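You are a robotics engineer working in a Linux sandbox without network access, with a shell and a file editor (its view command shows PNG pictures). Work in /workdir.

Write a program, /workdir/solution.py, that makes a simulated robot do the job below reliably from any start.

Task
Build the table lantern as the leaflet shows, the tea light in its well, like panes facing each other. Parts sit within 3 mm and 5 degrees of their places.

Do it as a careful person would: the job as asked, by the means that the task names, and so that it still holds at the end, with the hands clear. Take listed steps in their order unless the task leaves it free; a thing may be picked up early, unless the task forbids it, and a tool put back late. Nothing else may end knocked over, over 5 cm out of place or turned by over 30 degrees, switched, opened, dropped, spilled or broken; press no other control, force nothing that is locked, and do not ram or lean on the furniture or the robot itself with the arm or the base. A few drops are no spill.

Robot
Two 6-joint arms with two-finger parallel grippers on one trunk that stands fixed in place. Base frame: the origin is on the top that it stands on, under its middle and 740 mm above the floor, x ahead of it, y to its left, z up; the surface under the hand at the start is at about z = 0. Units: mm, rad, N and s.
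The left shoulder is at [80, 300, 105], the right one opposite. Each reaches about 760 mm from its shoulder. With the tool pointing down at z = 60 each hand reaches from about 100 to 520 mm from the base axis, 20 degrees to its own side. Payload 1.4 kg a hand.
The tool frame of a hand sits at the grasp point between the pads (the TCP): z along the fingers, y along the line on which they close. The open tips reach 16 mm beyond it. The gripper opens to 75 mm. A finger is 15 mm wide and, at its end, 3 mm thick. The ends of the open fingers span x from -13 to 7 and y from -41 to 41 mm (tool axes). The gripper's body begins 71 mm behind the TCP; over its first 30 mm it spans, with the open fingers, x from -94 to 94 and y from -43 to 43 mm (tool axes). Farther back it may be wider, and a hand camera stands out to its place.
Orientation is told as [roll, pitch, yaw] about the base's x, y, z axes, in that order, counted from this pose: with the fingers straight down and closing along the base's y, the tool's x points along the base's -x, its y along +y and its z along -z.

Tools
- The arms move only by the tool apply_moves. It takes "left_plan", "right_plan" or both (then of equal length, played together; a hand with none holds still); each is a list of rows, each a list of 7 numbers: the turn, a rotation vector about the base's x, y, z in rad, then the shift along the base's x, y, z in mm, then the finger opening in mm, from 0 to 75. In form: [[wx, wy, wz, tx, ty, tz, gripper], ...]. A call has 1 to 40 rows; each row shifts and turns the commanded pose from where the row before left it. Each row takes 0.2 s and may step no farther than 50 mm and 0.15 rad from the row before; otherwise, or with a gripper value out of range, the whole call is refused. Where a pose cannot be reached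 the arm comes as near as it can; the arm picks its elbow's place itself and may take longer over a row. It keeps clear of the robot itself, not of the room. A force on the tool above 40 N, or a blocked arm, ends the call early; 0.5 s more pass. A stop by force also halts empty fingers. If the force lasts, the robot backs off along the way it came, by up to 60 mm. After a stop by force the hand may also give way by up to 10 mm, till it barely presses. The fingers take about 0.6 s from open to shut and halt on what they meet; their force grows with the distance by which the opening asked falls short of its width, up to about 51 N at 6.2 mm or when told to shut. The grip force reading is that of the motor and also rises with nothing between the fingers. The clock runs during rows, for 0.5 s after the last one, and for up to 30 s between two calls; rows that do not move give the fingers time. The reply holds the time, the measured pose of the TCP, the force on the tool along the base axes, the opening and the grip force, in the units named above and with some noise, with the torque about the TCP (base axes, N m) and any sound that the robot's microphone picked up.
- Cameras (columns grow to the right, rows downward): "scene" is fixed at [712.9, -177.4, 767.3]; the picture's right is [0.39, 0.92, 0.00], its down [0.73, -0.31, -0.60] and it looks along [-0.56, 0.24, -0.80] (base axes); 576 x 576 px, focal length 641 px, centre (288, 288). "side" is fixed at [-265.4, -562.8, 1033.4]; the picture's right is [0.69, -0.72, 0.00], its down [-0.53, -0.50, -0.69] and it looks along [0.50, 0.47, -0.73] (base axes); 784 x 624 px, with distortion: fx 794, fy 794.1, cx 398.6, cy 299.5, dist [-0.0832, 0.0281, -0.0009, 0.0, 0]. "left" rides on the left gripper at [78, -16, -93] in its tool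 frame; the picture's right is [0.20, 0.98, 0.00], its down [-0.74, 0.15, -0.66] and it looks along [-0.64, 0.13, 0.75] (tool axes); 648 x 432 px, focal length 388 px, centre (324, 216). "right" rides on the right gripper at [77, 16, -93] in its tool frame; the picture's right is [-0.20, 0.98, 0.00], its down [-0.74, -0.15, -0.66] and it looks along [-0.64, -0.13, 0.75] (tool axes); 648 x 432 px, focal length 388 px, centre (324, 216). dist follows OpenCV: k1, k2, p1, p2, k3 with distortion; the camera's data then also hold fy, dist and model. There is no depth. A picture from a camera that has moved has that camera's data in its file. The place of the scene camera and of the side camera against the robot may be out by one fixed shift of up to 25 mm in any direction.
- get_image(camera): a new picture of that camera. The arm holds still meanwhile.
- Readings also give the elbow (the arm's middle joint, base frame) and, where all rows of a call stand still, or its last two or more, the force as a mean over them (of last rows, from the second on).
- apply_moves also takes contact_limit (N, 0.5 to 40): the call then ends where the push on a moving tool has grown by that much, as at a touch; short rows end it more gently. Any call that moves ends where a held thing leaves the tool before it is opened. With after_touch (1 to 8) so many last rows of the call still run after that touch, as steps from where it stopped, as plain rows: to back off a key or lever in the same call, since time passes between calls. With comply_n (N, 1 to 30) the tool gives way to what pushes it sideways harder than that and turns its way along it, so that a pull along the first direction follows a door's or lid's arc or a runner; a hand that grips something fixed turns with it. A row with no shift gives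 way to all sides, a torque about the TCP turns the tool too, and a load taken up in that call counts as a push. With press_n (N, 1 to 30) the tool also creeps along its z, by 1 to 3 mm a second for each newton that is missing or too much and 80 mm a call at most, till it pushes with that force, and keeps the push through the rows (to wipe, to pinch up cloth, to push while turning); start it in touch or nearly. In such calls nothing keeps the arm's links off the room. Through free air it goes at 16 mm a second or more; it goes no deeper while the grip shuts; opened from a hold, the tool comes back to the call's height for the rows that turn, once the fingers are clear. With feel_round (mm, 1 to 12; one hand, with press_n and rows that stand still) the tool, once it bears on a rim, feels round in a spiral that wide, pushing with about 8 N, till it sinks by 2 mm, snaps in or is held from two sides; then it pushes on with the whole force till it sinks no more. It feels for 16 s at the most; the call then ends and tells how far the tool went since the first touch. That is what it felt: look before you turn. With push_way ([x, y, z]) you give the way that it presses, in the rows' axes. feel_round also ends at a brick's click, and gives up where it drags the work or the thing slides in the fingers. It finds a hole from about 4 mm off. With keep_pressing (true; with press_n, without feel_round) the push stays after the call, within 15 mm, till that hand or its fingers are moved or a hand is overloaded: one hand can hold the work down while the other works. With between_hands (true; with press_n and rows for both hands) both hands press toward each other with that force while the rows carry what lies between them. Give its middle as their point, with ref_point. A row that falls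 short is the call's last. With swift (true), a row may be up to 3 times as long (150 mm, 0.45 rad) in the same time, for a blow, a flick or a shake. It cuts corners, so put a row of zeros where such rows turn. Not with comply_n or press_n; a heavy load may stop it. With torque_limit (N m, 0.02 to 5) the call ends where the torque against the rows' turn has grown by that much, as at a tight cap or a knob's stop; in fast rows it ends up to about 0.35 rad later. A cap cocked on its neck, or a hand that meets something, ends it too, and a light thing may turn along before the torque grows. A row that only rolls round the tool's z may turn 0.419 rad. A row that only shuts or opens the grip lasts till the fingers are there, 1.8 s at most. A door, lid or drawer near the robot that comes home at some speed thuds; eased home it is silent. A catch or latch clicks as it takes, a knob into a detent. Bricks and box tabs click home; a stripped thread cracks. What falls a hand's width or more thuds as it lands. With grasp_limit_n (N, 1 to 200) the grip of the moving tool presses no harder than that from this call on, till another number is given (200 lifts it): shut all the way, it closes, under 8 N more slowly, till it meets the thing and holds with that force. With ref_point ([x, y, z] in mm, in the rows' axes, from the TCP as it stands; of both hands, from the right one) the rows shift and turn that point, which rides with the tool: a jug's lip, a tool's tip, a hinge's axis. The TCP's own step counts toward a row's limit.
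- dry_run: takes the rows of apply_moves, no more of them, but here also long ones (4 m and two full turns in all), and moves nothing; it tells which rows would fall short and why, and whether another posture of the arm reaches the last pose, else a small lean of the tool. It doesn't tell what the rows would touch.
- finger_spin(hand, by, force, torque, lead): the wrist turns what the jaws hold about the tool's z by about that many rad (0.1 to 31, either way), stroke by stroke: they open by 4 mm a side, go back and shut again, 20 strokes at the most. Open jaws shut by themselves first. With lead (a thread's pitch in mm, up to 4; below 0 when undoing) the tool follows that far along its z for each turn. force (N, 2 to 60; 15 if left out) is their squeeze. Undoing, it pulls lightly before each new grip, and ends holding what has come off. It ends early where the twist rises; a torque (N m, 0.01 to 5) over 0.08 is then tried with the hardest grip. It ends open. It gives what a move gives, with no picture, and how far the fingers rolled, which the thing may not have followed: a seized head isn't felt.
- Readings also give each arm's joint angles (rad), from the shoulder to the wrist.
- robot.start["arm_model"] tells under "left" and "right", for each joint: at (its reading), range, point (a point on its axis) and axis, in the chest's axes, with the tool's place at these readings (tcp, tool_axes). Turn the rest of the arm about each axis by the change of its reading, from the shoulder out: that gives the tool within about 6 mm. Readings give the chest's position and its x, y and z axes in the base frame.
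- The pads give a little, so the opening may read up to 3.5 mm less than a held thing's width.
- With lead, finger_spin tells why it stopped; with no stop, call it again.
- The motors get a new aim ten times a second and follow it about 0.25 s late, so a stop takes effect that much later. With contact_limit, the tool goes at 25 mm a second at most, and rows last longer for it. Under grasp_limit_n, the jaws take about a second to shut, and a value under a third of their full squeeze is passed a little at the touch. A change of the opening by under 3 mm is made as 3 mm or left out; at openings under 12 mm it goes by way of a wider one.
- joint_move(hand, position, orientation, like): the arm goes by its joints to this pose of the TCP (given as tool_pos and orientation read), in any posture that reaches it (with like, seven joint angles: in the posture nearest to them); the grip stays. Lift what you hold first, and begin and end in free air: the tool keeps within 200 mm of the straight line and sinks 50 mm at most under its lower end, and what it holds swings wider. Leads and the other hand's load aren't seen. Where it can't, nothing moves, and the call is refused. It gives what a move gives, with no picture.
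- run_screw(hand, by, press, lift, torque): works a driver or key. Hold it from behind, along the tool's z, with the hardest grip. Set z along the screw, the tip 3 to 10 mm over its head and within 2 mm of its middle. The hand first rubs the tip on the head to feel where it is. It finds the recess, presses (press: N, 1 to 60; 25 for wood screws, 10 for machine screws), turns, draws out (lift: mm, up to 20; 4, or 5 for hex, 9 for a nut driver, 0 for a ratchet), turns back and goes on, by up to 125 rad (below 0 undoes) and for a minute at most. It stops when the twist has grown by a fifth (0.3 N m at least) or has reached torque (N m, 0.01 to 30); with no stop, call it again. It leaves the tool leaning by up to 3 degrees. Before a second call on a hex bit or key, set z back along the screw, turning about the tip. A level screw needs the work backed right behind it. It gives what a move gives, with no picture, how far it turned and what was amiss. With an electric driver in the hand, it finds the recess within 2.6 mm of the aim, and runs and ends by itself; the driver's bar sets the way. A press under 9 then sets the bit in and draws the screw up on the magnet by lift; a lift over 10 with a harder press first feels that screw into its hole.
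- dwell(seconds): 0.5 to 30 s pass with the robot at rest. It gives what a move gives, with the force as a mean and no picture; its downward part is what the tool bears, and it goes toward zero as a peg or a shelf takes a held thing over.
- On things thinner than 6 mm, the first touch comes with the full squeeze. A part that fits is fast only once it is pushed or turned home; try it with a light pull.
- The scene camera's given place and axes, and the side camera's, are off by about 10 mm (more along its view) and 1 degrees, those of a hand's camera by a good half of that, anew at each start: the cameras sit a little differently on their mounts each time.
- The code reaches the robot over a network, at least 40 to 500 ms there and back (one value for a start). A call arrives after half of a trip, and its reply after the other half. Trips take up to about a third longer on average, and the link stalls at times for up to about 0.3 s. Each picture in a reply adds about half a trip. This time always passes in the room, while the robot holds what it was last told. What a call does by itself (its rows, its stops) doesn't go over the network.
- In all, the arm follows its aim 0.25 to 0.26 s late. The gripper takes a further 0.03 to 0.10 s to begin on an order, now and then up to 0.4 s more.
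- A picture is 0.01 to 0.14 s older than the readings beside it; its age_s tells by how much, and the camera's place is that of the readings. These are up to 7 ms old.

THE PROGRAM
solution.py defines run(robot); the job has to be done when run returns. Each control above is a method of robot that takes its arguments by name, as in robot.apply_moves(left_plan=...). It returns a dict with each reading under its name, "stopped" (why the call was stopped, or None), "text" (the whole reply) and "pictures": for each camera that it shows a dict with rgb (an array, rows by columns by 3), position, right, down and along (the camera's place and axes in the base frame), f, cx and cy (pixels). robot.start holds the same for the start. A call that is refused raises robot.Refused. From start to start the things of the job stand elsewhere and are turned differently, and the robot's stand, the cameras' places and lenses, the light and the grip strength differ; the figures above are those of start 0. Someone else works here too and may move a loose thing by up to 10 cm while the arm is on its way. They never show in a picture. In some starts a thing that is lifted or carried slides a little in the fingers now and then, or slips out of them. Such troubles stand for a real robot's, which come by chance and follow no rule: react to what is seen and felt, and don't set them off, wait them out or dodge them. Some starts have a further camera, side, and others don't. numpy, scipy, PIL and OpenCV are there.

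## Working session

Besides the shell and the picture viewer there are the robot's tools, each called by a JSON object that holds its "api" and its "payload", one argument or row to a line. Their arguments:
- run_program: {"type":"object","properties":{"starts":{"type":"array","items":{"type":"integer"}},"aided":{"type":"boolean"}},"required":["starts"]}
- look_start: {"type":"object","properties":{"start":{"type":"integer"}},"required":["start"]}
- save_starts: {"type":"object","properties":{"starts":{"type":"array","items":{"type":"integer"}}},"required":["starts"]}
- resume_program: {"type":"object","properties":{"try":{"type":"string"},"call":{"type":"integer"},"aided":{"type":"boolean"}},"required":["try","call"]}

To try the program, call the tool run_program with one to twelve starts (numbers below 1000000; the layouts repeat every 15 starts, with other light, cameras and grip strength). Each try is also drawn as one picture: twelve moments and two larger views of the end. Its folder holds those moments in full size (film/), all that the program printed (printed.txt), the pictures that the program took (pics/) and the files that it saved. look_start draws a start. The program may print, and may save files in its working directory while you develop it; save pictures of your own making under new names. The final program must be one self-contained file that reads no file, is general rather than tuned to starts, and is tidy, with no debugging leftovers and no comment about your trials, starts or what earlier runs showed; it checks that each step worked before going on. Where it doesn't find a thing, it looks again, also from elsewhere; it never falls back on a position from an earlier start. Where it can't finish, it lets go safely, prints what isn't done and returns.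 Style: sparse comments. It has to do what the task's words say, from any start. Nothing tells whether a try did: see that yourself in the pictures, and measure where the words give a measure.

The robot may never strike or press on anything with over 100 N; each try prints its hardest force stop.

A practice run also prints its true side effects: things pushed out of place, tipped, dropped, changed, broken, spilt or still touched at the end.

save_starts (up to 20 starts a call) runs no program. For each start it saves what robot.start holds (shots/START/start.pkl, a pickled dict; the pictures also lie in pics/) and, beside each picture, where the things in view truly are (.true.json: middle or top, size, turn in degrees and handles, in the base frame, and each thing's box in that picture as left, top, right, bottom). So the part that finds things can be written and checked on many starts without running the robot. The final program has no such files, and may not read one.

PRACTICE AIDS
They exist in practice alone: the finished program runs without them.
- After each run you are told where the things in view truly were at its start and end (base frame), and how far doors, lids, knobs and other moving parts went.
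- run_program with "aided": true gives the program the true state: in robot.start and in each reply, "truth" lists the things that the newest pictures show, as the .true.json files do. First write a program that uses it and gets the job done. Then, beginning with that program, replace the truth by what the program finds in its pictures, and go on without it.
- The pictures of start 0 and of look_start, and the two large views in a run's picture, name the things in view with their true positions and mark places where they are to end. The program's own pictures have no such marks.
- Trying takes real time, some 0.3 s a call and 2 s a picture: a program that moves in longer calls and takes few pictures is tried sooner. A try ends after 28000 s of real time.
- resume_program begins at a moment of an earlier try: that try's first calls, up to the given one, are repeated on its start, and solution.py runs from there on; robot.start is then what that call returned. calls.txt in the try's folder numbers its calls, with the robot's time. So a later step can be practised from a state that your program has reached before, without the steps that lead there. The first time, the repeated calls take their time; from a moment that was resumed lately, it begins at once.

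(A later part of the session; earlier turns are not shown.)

View /workdir/dev/v.png

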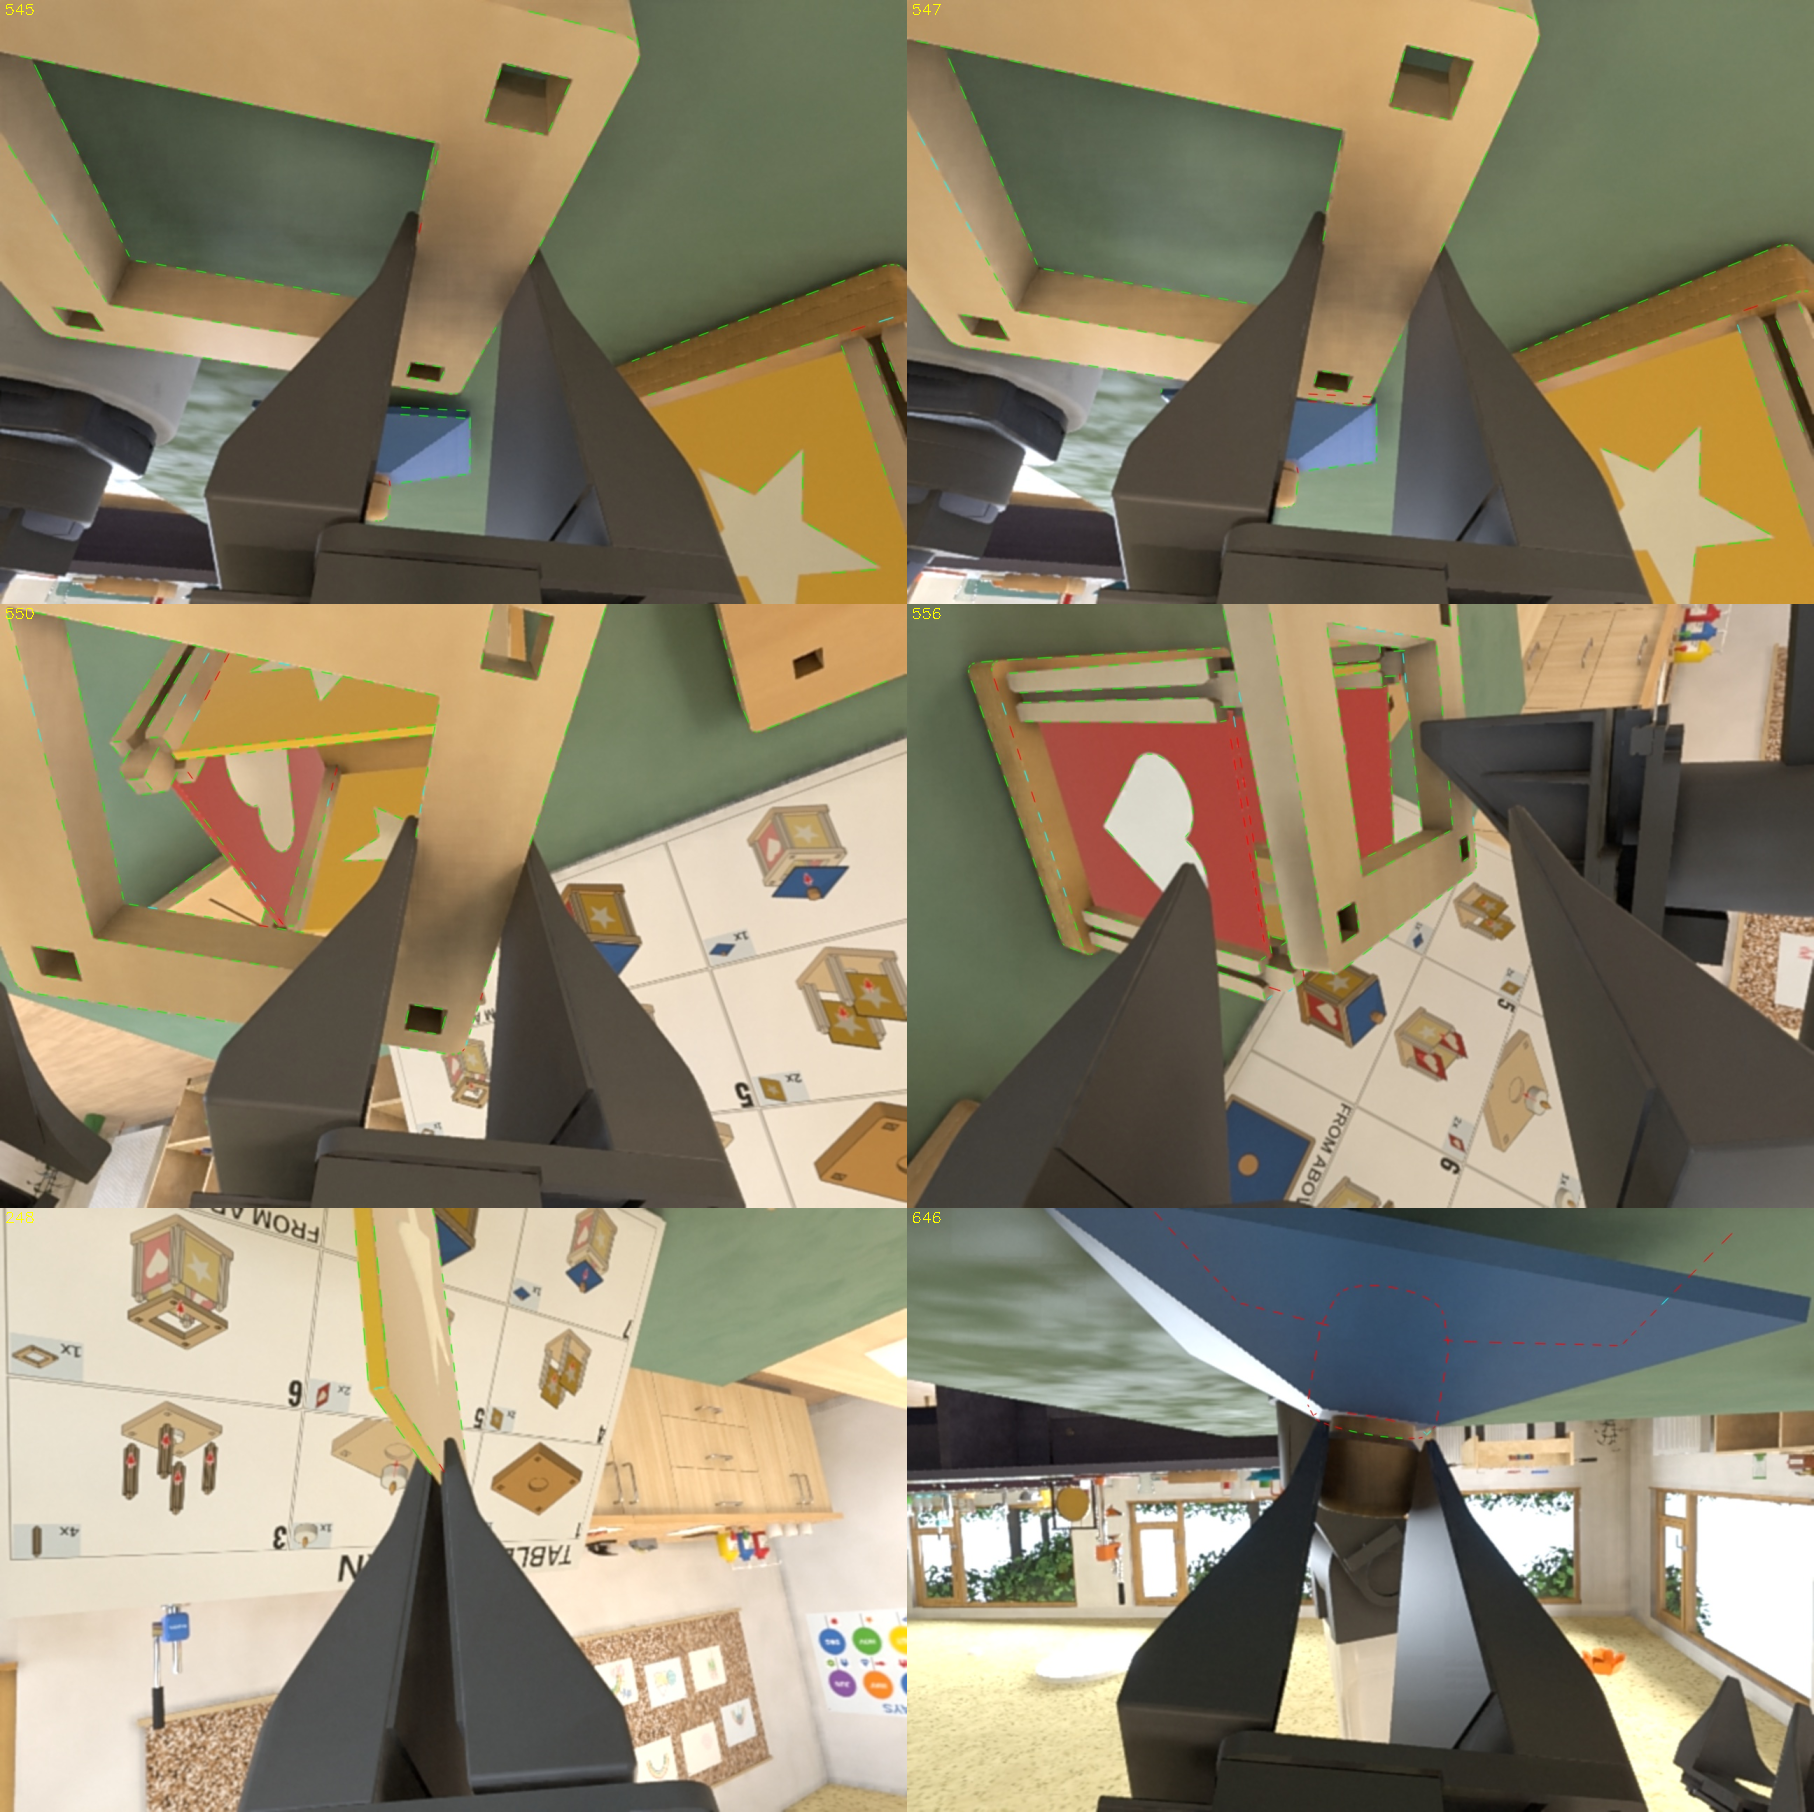

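```bash
cd /workdir/dev && wc -l src/*.py && cat src/a_geom.py src/b_shape.py src/c_parts.py
```

```text
   97 src/a_geom.py
   92 src/b_shape.py
  207 src/c_parts.py
  204 src/d_match.py
  133 src/e_belief.py
  216 src/f_arm.py
   90 src/g_space.py
  162 src/h_view.py
  152 src/i_world.py
   83 src/j_build.py
  261 src/k_build.py
 1697 total
"""Builds the table lantern: tea light, four posts, star panes, heart panes, top frame, roof.

The hand cameras match 3D edge models of the parts. One Kalman filter holds the poses of all parts
and the errors of both arms, and every part is steered into its seat from that estimate.
"""
import contextlib
import functools
import itertools

import cv2
import numpy as np
from scipy.linalg import block_diag
from scipy.spatial import ConvexHull
from scipy.spatial.distance import cdist
from scipy.spatial.transform import Rotation

HANDS = ("left", "right")
JOINTS = [0, 1, 3, 4, 5, 6]
DOWN = np.diag([-1.0, 1.0, -1.0])
DEG = np.pi / 180
RNG = np.random.default_rng(0)
norm = np.linalg.norm


class Failed(Exception):
    """A step could not be done."""


class BadHold(Failed):
    """The part has to be put down and taken anew."""


# ---------------------------------------------------------------- poses

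def rot(v):
    return Rotation.from_rotvec(v).as_matrix()


def rotvec(R):
    return Rotation.from_matrix(R).as_rotvec()


def pose(R, p):
    T = np.zeros(R.shape[:-2] + (4, 4))
    T[..., :3, :3], T[..., :3, 3], T[..., 3, 3] = R, p, 1
    return T


def place(x=0.0, y=0.0, z=0.0, yaw=0.0):
    return pose(rot([0, 0, yaw]), [x, y, z])


def inv(T):
    return pose(T[:3, :3].T, -T[:3, :3].T @ T[:3, 3])


def apply(T, P):
    return np.asarray(P) @ T[:3, :3].T + T[:3, 3]


def nudge(v):
    """Pose of a small motion [rotation vector, shift]."""
    return pose(rot(v[:3]), v[3:])


def between(A, B):
    """Motion from A to B in A's axes."""
    D = inv(A) @ B
    return np.r_[rotvec(D[:3, :3]), D[:3, 3]]


def adjoint(T):
    R = T[:3, :3]
    return np.block([[R, np.zeros((3, 3))], [np.cross(T[:3, 3], R.T).T, R]])


def yaw_of(T):
    return np.arctan2(T[1, 0], T[0, 0])


def tilt_of(T):
    return np.arccos(np.clip(T[2, 2], -1, 1))


def tool_axes(heading, lean, roll=0.0):
    return Rotation.from_euler("ZYZ", np.stack([heading, -lean, roll], -1)).as_matrix() @ DOWN


def spread(turn, shift):
    """Covariance of a pose from standard deviations in degrees and mm."""
    return np.diag(np.r_[np.ones(3) * turn * DEG, np.ones(3) * shift] ** 2)


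def ramp(x, low, high):
    return np.clip((x - low) / (high - low), 0, 1)


# ---------------------------------------------------------------- shapes

CREASE, RIM, OUTLINE, PRINT = range(4)
STUFFS = ["wood", "yellow", "red", "blue", "white", "dark"]
UP = np.array([0.0, 0.0, 1.0])
CORNERS = np.array([[1.0, 1.0], [-1.0, 1.0], [-1.0, -1.0], [1.0, -1.0]])


class Shape:
    """Convex solids that hide things, and edges to match. A RIM has a dark hollow beside its first face."""

    def __init__(self, stuff):
        self.stuff = stuff
        self.solids, self.edges = [], []

    def solid(self, points):
        points = np.asarray(points, float)
        planes = np.unique(ConvexHull(points).equations.round(5), axis=0)
        middle = (points.min(0) + points.max(0)) / 2
        self.solids.append((planes, middle, norm(points - middle, axis=1).max(), points))

    def edge(self, a, b, first, second, kind=CREASE, stuff=None):
        """Seen from outside, the first face lies to the left of the way from a to b."""
        self.edges.append(np.r_[a, b, first, second, kind, STUFFS.index(stuff or self.stuff)])

    def loft(self, rings, solid=True, stuff=None, foot=True):
        """A body through counter-clockwise rings, given from the bottom up."""
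        rings = np.array(rings)
        ahead = np.roll(rings, -1, 1)
        sides = np.cross((ahead - rings)[:-1], rings[1:] - rings[:-1])
        sides /= norm(sides, axis=2, keepdims=True)
        caps = np.tile(UP, (1, rings.shape[1], 1))
        faces = np.concatenate([-caps, sides, caps])
        for k, i in np.ndindex(rings.shape[:2]):
            lines = [(rings[k, i], ahead[k, i], faces[k + 1, i], faces[k, i])] if k or foot else []
            if k < len(sides):
                lines.append((rings[k, i], rings[k + 1, i], sides[k, i - 1], sides[k, i]))
            for a, b, first, second in lines:
                self.edge(a, b, first, second, OUTLINE if first @ second > 0.8 else CREASE, stuff)
        if solid:
            self.solid(rings.reshape(-1, 3))

    def hollow(self, outline, kind=RIM, up=1):
        for a, b in zip(outline, np.roll(outline, -1, 0)):
            wall = np.cross(UP, b - a) / norm(b - a)
            self.edge(*((b, a) if up > 0 else (a, b)), UP * up, wall, kind)

    def done(self, blocks=None):
        """Adds boxes to keep clear of, and balls that stand for the shape while it is carried."""
        self.edges = np.array(self.edges)
        self.points = np.vstack([s[3] for s in self.solids])
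        self.middle = (self.points.min(0) + self.points.max(0)) / 2
        blocks = [np.array(b, float) for b in blocks or [s[3] for s in self.solids]]
        self.boxes = [((b.min(0) + b.max(0)) / 2, np.ptp(b, axis=0) / 2) for b in blocks]
        centres = np.vstack([middle + lattice(np.maximum(half - 7, 0), 19) for middle, half in self.boxes])
        self.balls = np.c_[centres, np.full(len(centres), 10.0)]
        return self

    def hides(self, eye, P, grow=0.0):
        """Which points lie behind this shape as seen from the eye, all in the shape's axes."""
        hidden = np.zeros(len(P), bool)
        rays = P - eye
        length = (rays * rays).sum(1)
        for planes, middle, radius, _ in self.solids:
            t = np.clip(rays @ (middle - eye) / length, 0, 1)
            near = np.flatnonzero(~hidden & (norm(eye + rays * t[:, None] - middle, axis=1) < radius + 2 * abs(grow)))
            if len(near):
                rate = rays[near] @ planes[:, :3].T
                rate[np.abs(rate) < 1e-9] = 1e-9
                t = (grow - planes[:, :3] @ eye - planes[:, 3]) / rate
                hidden[near] = np.where(rate < 0, t, 0).max(1, initial=0) < np.where(rate > 0, t, 1).min(1, initial=1)
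        return hidden


def lattice(half, spacing):
    lines = [np.linspace(-h, h, int(np.ceil(2 * h / spacing)) + 1) if h > 2 else [0.0] for h in half]
    return np.array(list(itertools.product(*lines)))


def square(half, z, at=(0, 0), radius=0.0):
    xy = CORNERS * (np.asarray(half) - radius)
    if radius:
        turns = (np.arange(4)[:, None] + np.linspace(0, 1, 4)) * np.pi / 2
        xy = (xy[:, None] + radius * np.stack([np.cos(turns), np.sin(turns)], -1)).reshape(-1, 2)
    return np.c_[xy + at, np.full(len(xy), z)]


def circle(radius, z, count=24):
    turns = np.arange(count) * 2 * np.pi / count
    return np.c_[radius * np.cos(turns), radius * np.sin(turns), np.full(count, z)]


# ---------------------------------------------------------------- the kit, in mm

PITCH = 52.0
BASE_TOP = 20.0
WELL_DEPTH = 4.0
POST_LENGTH = 132.0
TENON = 11.0
SHOULDER = BASE_TOP + POST_LENGTH - 2 * TENON
FRAME_HEIGHT = 16.0
PLUG = 8.0


def slab(half, low, high):
    return [square(half, z, radius=4) for z in (low, high)]


def base_shape():
    shape = Shape("wood")
    shape.loft(slab(66, 2.2, BASE_TOP))
    for corner in CORNERS:
        shape.hollow(square(5.25, BASE_TOP, corner * PITCH))
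    shape.hollow(circle(19.8, BASE_TOP))
    return shape.done()


def holder_shape(half, height):
    shape = Shape("wood")
    shape.loft(slab(half, 2.1, height))
    return shape.done()


def frame_shape():
    shape = Shape("wood")
    outside = slab(66, 0, FRAME_HEIGHT)
    shape.loft(outside, solid=False)
    for z, up in ((0, -1), (FRAME_HEIGHT, 1)):
        shape.hollow(square(40, z), CREASE, up)
        for corner in CORNERS:
            shape.hollow(square(5.5, z, corner * PITCH), RIM, up)
    for k in range(4):
        bar = np.vstack([np.roll(outside[0], -4 * k - 1, 0)[:6], np.roll(square(40, 0), -k, 0)[:2]])
        shape.solid(np.vstack([bar, bar + UP * FRAME_HEIGHT]))
    return shape.done()


def post_shape():
    """A square core with pointed ends and four ribs; the grooves between them flare at both ends."""
    shape = Shape("wood")
    low, high, groove = TENON, POST_LENGTH - TENON, 1.82
    shape.loft([square(3, 0), square(5, 3), square(5, POST_LENGTH - 3), square(3, POST_LENGTH)])
    levels = (low, 3.5), (low + 3, groove), (high - 3, groove), (high, 3.5)
    rib = [(x, y, z) for z, side in levels for x in (side, 9) for y in (side, 9)]
    X, Y = np.eye(3)[:2]
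    lines = [((9, 9, low), (9, 9, high), X, Y, CREASE),
             ((9, groove, high - 3), (9, groove, low + 3), X, -Y, RIM),
             ((groove, 9, low + 3), (groove, 9, high - 3), Y, -X, RIM),
             ((9, 3.5, low), (9, 9, low), X, -UP, CREASE), ((9, 9, low), (3.5, 9, low), Y, -UP, CREASE),
             ((9, 3.5, high), (9, 9, high), UP, X, CREASE), ((9, 9, high), (3.5, 9, high), UP, Y, CREASE)]
    for k in range(4):
        T = place(yaw=k * np.pi / 2)
        shape.solid(apply(T, rib))
        for *vectors, kind in lines:
            shape.edge(*apply(T, vectors), kind)
    return shape.done([[(-9, -9, low), (9, 9, high)], [(-5, -5, 0), (5, 5, POST_LENGTH)]])


def pane_shape(stuff, figure):
    shape = Shape(stuff)
    shape.loft([square((46, 1.5), 0), square((46, 1.5), 108)])
    for side in (-1, 1):
        outline = np.c_[figure[:, 0] * side, np.full(len(figure), 1.5 * side), figure[:, 1]]
        for a, b in zip(outline, np.roll(outline, -1, 0)):
            shape.edge(a, b, [0, side, 0], [0, side, 0], PRINT)
    return shape.done()


def star_figure():
    turns, radii = np.pi / 2 + np.arange(10) * np.pi / 5, np.tile([34.0, 14.3], 5)
    return np.c_[radii * np.cos(turns), 56.4 + radii * np.sin(turns)]


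def heart_figure():
    turns = np.linspace(-32, 151, 10) * DEG
    lobe = np.c_[14.85 + 17 * np.cos(turns), 66.6 + 17 * np.sin(turns)]
    return np.vstack([[0, 25.0], lobe, lobe[-2::-1] * [-1, 1]])


def light_shape():
    shape = Shape("white")
    shape.loft([circle(19, 0.3), circle(19, 16.5)])
    shape.solid(np.vstack([circle(3, 16, 8), circle(5, 25, 8), circle(1, 37, 8)]))
    return shape.done()


def roof_shape():
    shape = Shape("blue")
    shape.loft([square(60, PLUG), square(60, 12.2), square(14, 32.2)])
    shape.loft([circle(r, z, 20) for r, z in ((11, 32.2), (13, 38.5), (13, 54), (11.5, 56))], stuff="wood")
    shape.solid(np.vstack([square(37, 0), square(39, PLUG)]))
    return shape.done()


PAD = np.array([-2.0, 0.0, 10.0])


def grasp(point, lean, heading=0.0):
    """The tool's pose that puts the pads at a point of a part; angles in degrees."""
    R = tool_axes(heading * DEG, lean * DEG)
    return pose(R, point - R @ PAD)


def over(height, lean):
    """The height of the pads when the fingertips end at the given one."""
    return height + 6 * np.cos(lean * DEG) + 8 * abs(np.sin(lean * DEG))


class Kind:
    """A sort of part: how it looks, how it may lie on the table and how it is held.

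    turns: how many turns about its z look alike; grasps: pairs of a cost and a tool pose.
    """

    def __init__(self, name, shape, turns, rests=(0,), width=0, opening=0, force=0, grasps=()):
        self.name, self.shape = name, shape
        self.width, self.opening, self.force = width, opening, force
        self.turns = np.array([place(yaw=2 * np.pi * k / turns) for k in range(turns)])
        self.costs, self.grasps = np.array([g[0] for g in grasps]), np.array([g[1] for g in grasps])
        tipped = [nudge([angle * DEG, 0, 0, 0, 0, 0]) @ place(*-shape.middle) for angle in rests]
        self.rests = [place(z=-apply(T, shape.points)[:, 2].min()) @ T if tilt_of(T) else place() for T in tipped]

    def fills(self, gap):
        return max(self.width - 4.5, 0.3 * self.width) < gap < self.width + 3

    def is_firm(self, hold):
        return apply(hold, PAD)[2] < self.shape.points[:, 2].max() - 4


PANE_GRASPS = [(abs(x) / 150 + abs(depth - 24) / 60 + lean / 150, grasp((x, 0, 108 - depth), lean))
               for lean in range(18, 90, 6) for depth in (13, 19, 27, 42) for x in (-32, -18, -6, 5, 16, 27)]
BASE = Kind("base", base_shape(), 4)
POST_HOLDER = Kind("post holder", holder_shape(60, 22), 4)
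PANE_HOLDER = Kind("pane holder", holder_shape((60, 95), 24), 2)
LIGHT = Kind("tea light", light_shape(), 24, (0,), 38, 62, 20,
             [(abs(lean - 10) / 40, grasp((0, 0, over(WELL_DEPTH + 1.5, lean)), lean)) for lean in range(0, 50, 10)])
POST = Kind("post", post_shape(), 4, (90,), 18, 42, 35,
            [(abs(z - 88) / 80 + abs(lean - 25) / 50, grasp((0, 0, z), lean))
             for lean in range(15, 130, 10) for z in (45, 70, 88, 104)])
STAR = Kind("star pane", pane_shape("yellow", star_figure()), 2, (90,), 3, 26, 35, PANE_GRASPS)
HEART = Kind("heart pane", pane_shape("red", heart_figure()), 2, (90,), 3, 26, 35, PANE_GRASPS)
FRAME = Kind("top frame", frame_shape(), 4, (0,), 26, 50, 50,
             [(abs(x) / 50 + lean / 60, grasp((x, y, over(2, lean)), lean))
              for lean in range(5, 60, 7) for x in (-18, 0, 18) for y in (-53, 53)])
ROOF = Kind("roof", roof_shape(), 4, (0,), 26, 54, 50,
            [(lean / 60, grasp((0, 0, over(37, lean)), lean, heading))
             for lean in range(5, 60, 7) for heading in range(0, 90, 15)])


# ---------------------------------------------------------------- the gripper, in tool axes

FINGER = np.array([[-48, 2.2, -31.4], [-18, 0.13, 1.53], [-5, 0.08, 15.76], [5.64, 0.11, 15.78],
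                   [6, 2.82, 15.92], [6.2, 7.56, -11.46], [6.25, 23.6, -50]])


def on_finger(points, side, gap):
    return (np.asarray(points, float) + [0, gap / 2, 0]) * [1, side, 1]


def finger_outline(gap):
    shape = Shape("dark")
    for side in (-1, 1):
        line = on_finger(FINGER, side, gap)[::-side]
        for a, b in zip(line, line[1:]):
            shape.edge(a, b, [1, 0, 0], [-1, 0, 0], OUTLINE)
    shape.solid(np.vstack([square((43, 56), z, (-44, 0)) for z in (-101, -71)]))
    return shape.done()


@functools.cache
def hand_shape(gap, camera=None):
    shape = Shape("dark")
    knuckle = [(6.2, 0.8, -11.5), (6.2, 7.6, -11.5), (-30, 0.8, -11.5), (-30, 5, -11.5)]
    tip = [(x, y, 15.9) for x in (-5, 6) for y in (0, 2.8)]
    root = [(6.3, 25, -53), (6.3, 26, -67), (6.3, 4, -67), (-10, 26, -75), (-88, 4, -75), (-88, 26, -75)]
    for side in (-1, 1):
        shape.solid(on_finger(tip + knuckle, side, gap))
        shape.solid(on_finger(root + knuckle, side, gap))
    shape.solid(np.vstack([square((44, 56 + gap / 2), z, (-43, 0)) for z in (-101, -63)]))
    if camera:
        shape.solid(np.vstack([square(36, z, (-44, 0)) for z in (-260, -101)]))
        shape.solid(np.vstack([lattice((20, 20, 20), 40) + camera, [(-20, 0, -135)]]))
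    return shape.done()


@functools.cache
def hand_balls(gap, camera):
    """Balls (centre, radius) that fill the gripper and its camera."""
    balls = [(-44, 0, -125, 34), (camera[0] + 8, camera[1], camera[2] - 8, 24)]
    balls += [(x, camera[1] / 2, -122, 14) for x in (0, 25, 50)]
    for side in (-1, 1):
        for z, radius in ((14, 2.2), (9.5, 2.6), (4, 3.2), (-3, 4), (-12, 5.2), (-24, 8), (-40, 12), (-58, 16)):
            far = min(-5, -19 + 0.9 * z) + radius * 0.7
            for x in np.linspace(far, 6.5 - radius * 0.8, int((6 - far) / (2 * radius)) + 2):
                balls.append((x, side * (gap / 2 + radius * 0.9), z, radius))
        balls += [(x, side * y, -87, 20) for x in (-15, -44, -73) for y in (14, 28 + gap / 4, 41 + gap / 2)]
    return np.array(balls, float)
```

```bash
cd /workdir/dev && cat src/d_match.py src/e_belief.py
```

```text
# ---------------------------------------------------------------- pictures

TABLE_COLOUR = np.array([100, 115, 84], np.float32)


def likeness(colours, stuff, pale=0.0):
    """How much each colour looks like a material, from 0 to 1; pale allows for shade and gloss."""
    r, g, b = np.moveaxis(np.asarray(colours, np.float32) + 5, -1, 0)
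    warm, deep = np.log(r / g), np.log(g / b)
    if stuff == "table":
        return ramp(-warm, 0.0, 0.08) * ramp(deep, 0.0, 0.1)
    if stuff == "wood":
        return ramp(warm + pale, 0.03, 0.14) * ramp(deep + pale, 0.12, 0.26)
    if stuff == "yellow":
        return ramp(warm + pale, 0.03, 0.14) * ramp(deep + 7 * pale, 0.6, 0.85)
    if stuff == "red":
        return ramp(warm - deep + 2 * pale, 0.05, 0.25) * ramp(warm + 1.5 * pale, 0.15, 0.3)
    if stuff == "blue":
        return ramp(1.5 * pale - deep, 0.05, 0.2) * ramp(1.5 * pale - warm, 0.05, 0.2)
    if stuff == "white":
        return ramp(warm + pale / 3, -0.08, 0.0) * ramp(-deep, -0.5, -0.36) * ramp(g, 50, 85)
    return ramp(-np.abs(deep - warm), -0.36, -0.2) * ramp(-g, -150, -110) * ramp(-warm, -0.36, -0.26)


class Picture:
    def __init__(self, data):
        self.f = data["f"]
        self.centre = np.array([data["cx"], data["cy"]]) - 0.5
        axes = np.array([data["right"], data["down"], data["along"]]).T
        self.told = pose(Rotation.from_matrix(axes).as_matrix(), data["position"])
        self.rgb = cv2.GaussianBlur(np.asarray(data["rgb"], np.float32), (0, 0), 0.6)
        self.size = np.array(self.rgb.shape[1::-1])

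    def table_colours(self):
        colours = self.rgb[::12, ::12].reshape(-1, 3)
        r, g, b = colours.T
        return colours[(r < 1.02 * g) & (b < 0.9 * g) & (g > 40)]

    def project(self, P):
        return self.f * P[..., :2] / np.maximum(P[..., 2:], 1.0) + self.centre

    def shows(self, P, border=3):
        uv = self.project(P)
        return (P[..., 2] > 15) & (uv > border).all(-1) & (uv < self.size - 1 - border).all(-1)

    def at(self, uv):
        flat = uv.reshape(len(uv), -1, 2).astype(np.float32)
        colours = cv2.remap(self.rgb, flat, None, cv2.INTER_LINEAR, borderMode=cv2.BORDER_REPLICATE)
        return colours.reshape(uv.shape[:-1] + (3,))


class Stretches:
    """The visible edges of a shape at a pose in the camera's axes, cut into short stretches."""

    def __init__(self, picture, shape, T, blockers, step=12.0):
        eye = inv(T)[:3, 3]
        E = shape.edges
        to_eye = eye - (E[:, :3] + E[:, 3:6]) / 2
        first, second = (E[:, 6:9] * to_eye).sum(1) > 0, (E[:, 9:12] * to_eye).sum(1) > 0
        frontal = (E[:, 6:9] * to_eye).sum(1) > 0.3 * norm(to_eye, axis=1)
        use = np.flatnonzero(np.choose(E[:, 12].astype(int), [first | second, frontal, first ^ second, frontal]))
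        way = E[use, 3:6] - E[use, :3]
        pixels = norm(np.cross(way, to_eye[use]), axis=1) / (to_eye[use] ** 2).sum(1) * picture.f
        counts = np.clip(np.round(pixels / step), 1, 24).astype(int)
        index, parts = np.repeat(use, counts), np.repeat(counts, counts)
        order = np.arange(len(index)) - np.repeat(np.cumsum(counts) - counts, counts)
        way = np.repeat(way, counts, 0) / parts[:, None]
        P = E[index, :3] + way * (order[:, None] + 0.5)
        C = apply(T, P)
        along = picture.project(apply(T, P + way / 2)) - picture.project(apply(T, P - way / 2))
        length = norm(along, axis=1)
        keep = np.flatnonzero(picture.shows(C, 5) & (length > 2.5))
        keep = keep[~shape.hides(eye, P[keep], -0.12)]
        for other, U, grow in blockers:
            keep = keep[~other.hides(inv(U)[:3, 3], apply(inv(U), C[keep]), grow)]
        uv = picture.project(C)
        along /= np.maximum(length, 1e-6)[:, None]
        out = np.c_[-along[:, 1], along[:, 0]] * np.where(first[index], 1, -1)[:, None]
        kind = np.where((first ^ second)[index] & (E[index, 12] != RIM), OUTLINE, E[index, 12])

        # A crease right beside another edge can't be told from it.
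        gap = uv[keep][None] - uv[keep][:, None]
        beside = ((np.abs((gap * out[keep][:, None]).sum(2)) < 3.5) & (norm(gap, axis=2) < step)
                  & (np.abs(along[keep] @ along[keep].T) > 0.98) & (index[keep][None] != index[keep][:, None]))
        keep = keep[~(beside.any(1) & (kind[keep] == CREASE))]

        self.picture = picture
        self.P, self.uv, self.along, self.out = P[keep], uv[keep], along[keep], out[keep]
        self.length, self.kind, self.index = length[keep], kind[keep], index[keep]
        self.stuff = E[self.index, 13].astype(int)
        self.worth = np.sqrt(np.minimum(self.length / step, 1)) * np.where(self.kind == CREASE, 0.4, 1.0)

    def slopes(self, T):
        """Offsets of the stretches along their normals at pose T, and how they change with a nudge."""
        C = apply(T, self.P)
        across = np.c_[self.out, -(self.out * C[:, :2]).sum(1) / C[:, 2]] * (self.picture.f / C[:, 2:])
        across = across @ T[:3, :3]
        return ((self.picture.project(C) - self.uv) * self.out).sum(1), np.c_[np.cross(self.P, across), across]

    def search(self, reach, most=6):
        """The likeliest colour steps on each normal: their offsets and weights."""
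        span = int(reach.max()) + 4
        offsets = np.arange(-span, span + 1.0)
        sideways = np.linspace(-0.33, 0.33, 5) * np.minimum(self.length, 14)[:, None]
        uv = (self.uv[:, None, None] + self.out[:, None, None] * offsets[:, None, None]
              + (self.along[:, None] * sideways[..., None])[:, None])
        profile = self.picture.at(uv).mean(2)
        change = profile[:, 2:] - profile[:, :-2]
        steep = norm(change, axis=2)
        before, mid, after = steep[:, 1:-3], steep[:, 2:-2], steep[:, 3:-1]
        inner, outer = (profile[:, :-6] + profile[:, 1:-5] * 3) / 4, (profile[:, 6:] + profile[:, 5:-1] * 3) / 4
        contrast = mid / (norm(profile[:, 3:-3], axis=2) + 40)
        weight = contrast ** 2 / (contrast ** 2 + 0.05 ** 2) * (0.7 + 0.3 * ramp(contrast, 0.05, 0.25))
        inside, outside = np.zeros_like(weight), np.zeros_like(weight)
        kind = self.kind[:, None]
        for s in np.unique(self.stuff):
            rows = self.stuff == s
            inside[rows] = likeness(inner[rows], STUFFS[s], 0.1)
            outside[rows] = likeness(outer[rows], STUFFS[s], 0.1 * (kind[rows] == CREASE))
        darker = change[:, 2:-2].sum(2) < 0
        weight *= (0.1 + 0.9 * inside) * np.select(
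            [kind == RIM, kind == CREASE, kind == PRINT],
            [darker * (1 - 0.7 * likeness(outer, "table") * ramp(outer[..., 1], 60, 90)), 0.1 + 0.9 * outside,
             change[:, 2:-2, 2] > 0], 1 - 0.3 * outside)
        weight *= (mid >= before) & (mid > after) & (np.abs(offsets[3:-3]) <= reach[:, None])
        where = offsets[3:-3] + np.clip((after - before) / np.maximum(2 * (2 * mid - before - after), 1e-6), -0.5, 0.5)
        best = np.argsort(-weight, axis=1)[:, :most]
        self.found, self.weight = np.take_along_axis(where, best, 1), np.take_along_axis(weight, best, 1)

    def pull(self, offsets, width):
        """For given offsets: how well each stretch is borne out, and the way to its colour step."""
        miss = self.found - offsets[..., None]
        fit = self.weight * np.exp(-0.5 * (miss / width) ** 2)
        best = fit.argmax(-1)[..., None]
        return np.take_along_axis(fit, best, -1)[..., 0], np.take_along_axis(miss, best, -1)[..., 0]


class Match:
    """The pose of a shape in a picture, near a guess with a given covariance."""

    def __init__(self, picture, shape, guess, cov, blockers=(), tries=240):
        self.T, self.support, self.share, self.size = guess, 0.0, 0.0, 0.0
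        self.guess, self.stiff = guess, np.linalg.inv(cov)
        for stage in range(4):
            edges = Stretches(picture, shape, self.T, blockers)
            self.size = edges.worth.sum()
            if len(edges.P) < 6:
                self.support = self.share = 0.0
                return
            J = edges.slopes(self.T)[1]
            sigma = np.sqrt(np.einsum("ni,ij,nj->n", J, cov, J))
            edges.search(np.clip(3 * sigma + 3, 4, (45, 12, 4, 4)[stage]), 6 if stage < 2 else 3)
            before = self.T
            if stage < 2:
                self.T = self.T @ nudge(self.best_draw(edges, J, cov, tries // (1 + stage)))
            self.settle(edges)
            if stage and np.abs(J @ between(before, self.T)).max() < 1:
                break

    def score(self):
        return self.support - 0.35 * self.size

    def best_draw(self, edges, J, cov, tries):
        """Draws poses that each meet a few colour steps exactly and keeps the best supported one."""
        home = between(self.T, self.guess)
        x, S = np.tile(home, (tries, 1)), np.tile(cov, (tries, 1, 1))
        odds = edges.weight[:, 0] * edges.worth / np.sqrt(np.bincount(edges.index)[edges.index]) + 1e-9
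        for i in RNG.choice(len(J), (12, tries), p=odds / odds.sum()):
            gain = np.einsum("hij,hj->hi", S, J[i])
            var = (gain * J[i]).sum(1) + 0.5
            miss = edges.found[i] - (J[i] * x).sum(1)[:, None]
            chance = np.cumsum(edges.weight[i] ** 2 * np.exp(-0.4 * miss ** 2 / var[:, None]), 1)
            pick = (chance < (RNG.random(tries) * (chance[:, -1] + 0.03))[:, None]).sum(1)
            gain *= (pick < miss.shape[1])[:, None]
            x += gain * (miss[np.arange(tries), pick % miss.shape[1]] / var)[:, None]
            S -= gain[:, :, None] * gain[:, None] / var[:, None, None]
        x[0] = 0

        def merit(x, width):
            return edges.pull(x @ J.T, width)[0] @ edges.worth - 0.3 * (((x - home) @ self.stiff) * (x - home)).sum(1)

        x = x[np.argsort(-merit(x, 1.8))[:16]]
        for width in (2.5, 1.8, 1.2, 1.0):
            fit, miss = edges.pull(x @ J.T, width)
            fit = fit * edges.worth * 2
            A = (J.T * fit[:, None]) @ J + self.stiff
            x += np.linalg.solve(A, ((fit * miss) @ J - (x - home) @ self.stiff)[..., None])[..., 0]
        return x[merit(x, 0.9).argmax()]

    def settle(self, edges):
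        # Stretches of one edge share their error, so a long edge counts less than its length.
        trust = edges.worth / (0.3 ** 2 + 0.15 ** 2 * np.bincount(edges.index)[edges.index])
        for width in (1.3, 1.0, 0.8, 0.8):
            offsets, J = edges.slopes(self.T)
            fit, miss = edges.pull(offsets, width)
            self.info = (J.T * fit * trust) @ J
            drive = (fit * trust * miss) @ J
            step = np.linalg.solve(self.info + self.stiff, drive + self.stiff @ between(self.T, self.guess))
            self.T, self.drive = self.T @ nudge(step), drive - self.info @ step
        self.edges, self.fit, self.miss = edges, fit, miss
        self.support = fit @ edges.worth
        self.share = self.support / self.size


# ---------------------------------------------------------------- the estimate

LIFT = 32.0
HOVER = 20.0


class Unknown:
    """A pose or a vector whose error the filter tracks."""

    def __init__(self, belief, value, cov):
        self.belief, self.value = belief, value
        self.span = slice(len(belief.cov), len(belief.cov) + len(cov))
        belief.cov = block_diag(belief.cov, cov)
        belief.unknowns.append(self)
        self.prior = cov

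    def shift(self, step):
        self.value = self.value @ nudge(step) if self.value.ndim == 2 else self.value + step

    def loosen(self, cov):
        self.belief.cov[self.span, self.span] += cov

    def fade(self, keep, cov):
        """Keeps only a share of what was known, and fills up with the given uncertainty."""
        self.belief.cov[self.span] *= keep
        self.belief.cov[:, self.span] *= keep
        self.loosen(cov * (1 - keep ** 2))

    def reset(self, value, cov):
        self.value, self.prior = value, cov
        self.fade(0, cov)


class Belief:
    def __init__(self):
        self.cov, self.unknowns = np.zeros((0, 0)), []

    def fuse(self, H, info, drive):
        """Takes in a measurement of H times the errors, given in information form."""
        cross = self.cov @ H.T
        gain = cross @ np.linalg.inv(np.eye(len(H)) + info @ H @ cross)
        self.cov -= gain @ info @ cross.T
        self.cov = (self.cov + self.cov.T) / 2
        step = gain @ drive
        for unknown in self.unknowns:
            unknown.shift(step[unknown.span])


class Body:
    """Something that rides on a parent (the table if None) at an uncertain offset."""

    def __init__(self, belief, parent, offset, cov):
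        self.belief, self.parent, self.offset = belief, parent, Unknown(belief, offset, cov)

    def pose(self):
        return self.parent.pose() @ self.offset.value if self.parent else self.offset.value

    def slope(self):
        if self.parent:
            H = adjoint(inv(self.offset.value)) @ self.parent.slope()
        else:
            H = np.zeros((6, len(self.belief.cov)))
        H[:, self.offset.span] += np.eye(6)
        return H

    def seen_from(self, other):
        """The pose in the other's axes, and how it depends on the errors."""
        T = inv(other.pose()) @ self.pose()
        return T, self.slope() - adjoint(inv(T)) @ other.slope()

    def move_to(self, parent):
        self.offset.value, H = self.seen_from(parent) if parent else (self.pose(), self.slope())
        self.parent = parent
        F = np.eye(len(self.belief.cov))
        F[self.offset.span] = H
        self.belief.cov = F @ self.belief.cov @ F.T


class Seat:
    """A place for a part on a body, or on the table if None; mouth: how high above it the part is free."""

    def __init__(self, body, offset, mouth):
        self.body, self.offset, self.mouth = body, offset, mouth

    def pose(self):
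        return self.body.pose() @ self.offset if self.body else self.offset

    def jolt(self, share):
        if self.body:
            self.body.offset.loosen(self.body.unrest * share ** 2)

    def turned_like(self, part):
        return max(self.pose() @ part.kind.turns, key=lambda T: (T * part.pose())[:3, :3].sum())

    def offset_of(self, part):
        """How far the foot of a part is beside its way in, and how high above the seat."""
        points, T, U = part.kind.shape.points, part.pose(), self.turned_like(part)
        foot = np.zeros((1, 3)) if part.kind is LIGHT else points[points[:, 2] < 1]
        return norm((apply(T, foot) - apply(U, foot))[:, :2], axis=1).max(), (T - U)[2, 3]

    def way_out(self, part):
        return max(self.mouth + HOVER, LIFT) - self.offset_of(part)[1]

    def holds(self, part):
        D, middle = inv(self.turned_like(part)) @ part.pose(), part.kind.shape.middle
        angle = tilt_of(D) if part.kind is LIGHT else norm(rotvec(D[:3, :3]))
        return norm(apply(D, middle) - middle) < 2.5 and angle < 4 * DEG


class Part(Body):
    """unrest: how far it may have shifted unseen; lost: the last good look didn't show it; seat: its last place."""

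    def __init__(self, belief, kind, seat=Seat(None, place(z=-500), 0), cov=spread(1, 1)):
        super().__init__(belief, seat.body, seat.offset, cov)
        self.kind, self.seat, self.unrest, self.lost = kind, seat, 2 * cov, seat.body is None
        self.done, self.misses, self.votes = False, 0, 0.0

    def middle(self):
        return apply(self.pose(), self.kind.shape.middle)

    def points(self):
        return apply(self.pose(), self.kind.shape.points)

    def root(self):
        return self.parent if isinstance(self.parent, Part) else self

    def held(self):
        return self.root().parent is not None

    def missing(self):
        return self.lost or self.root().lost
```

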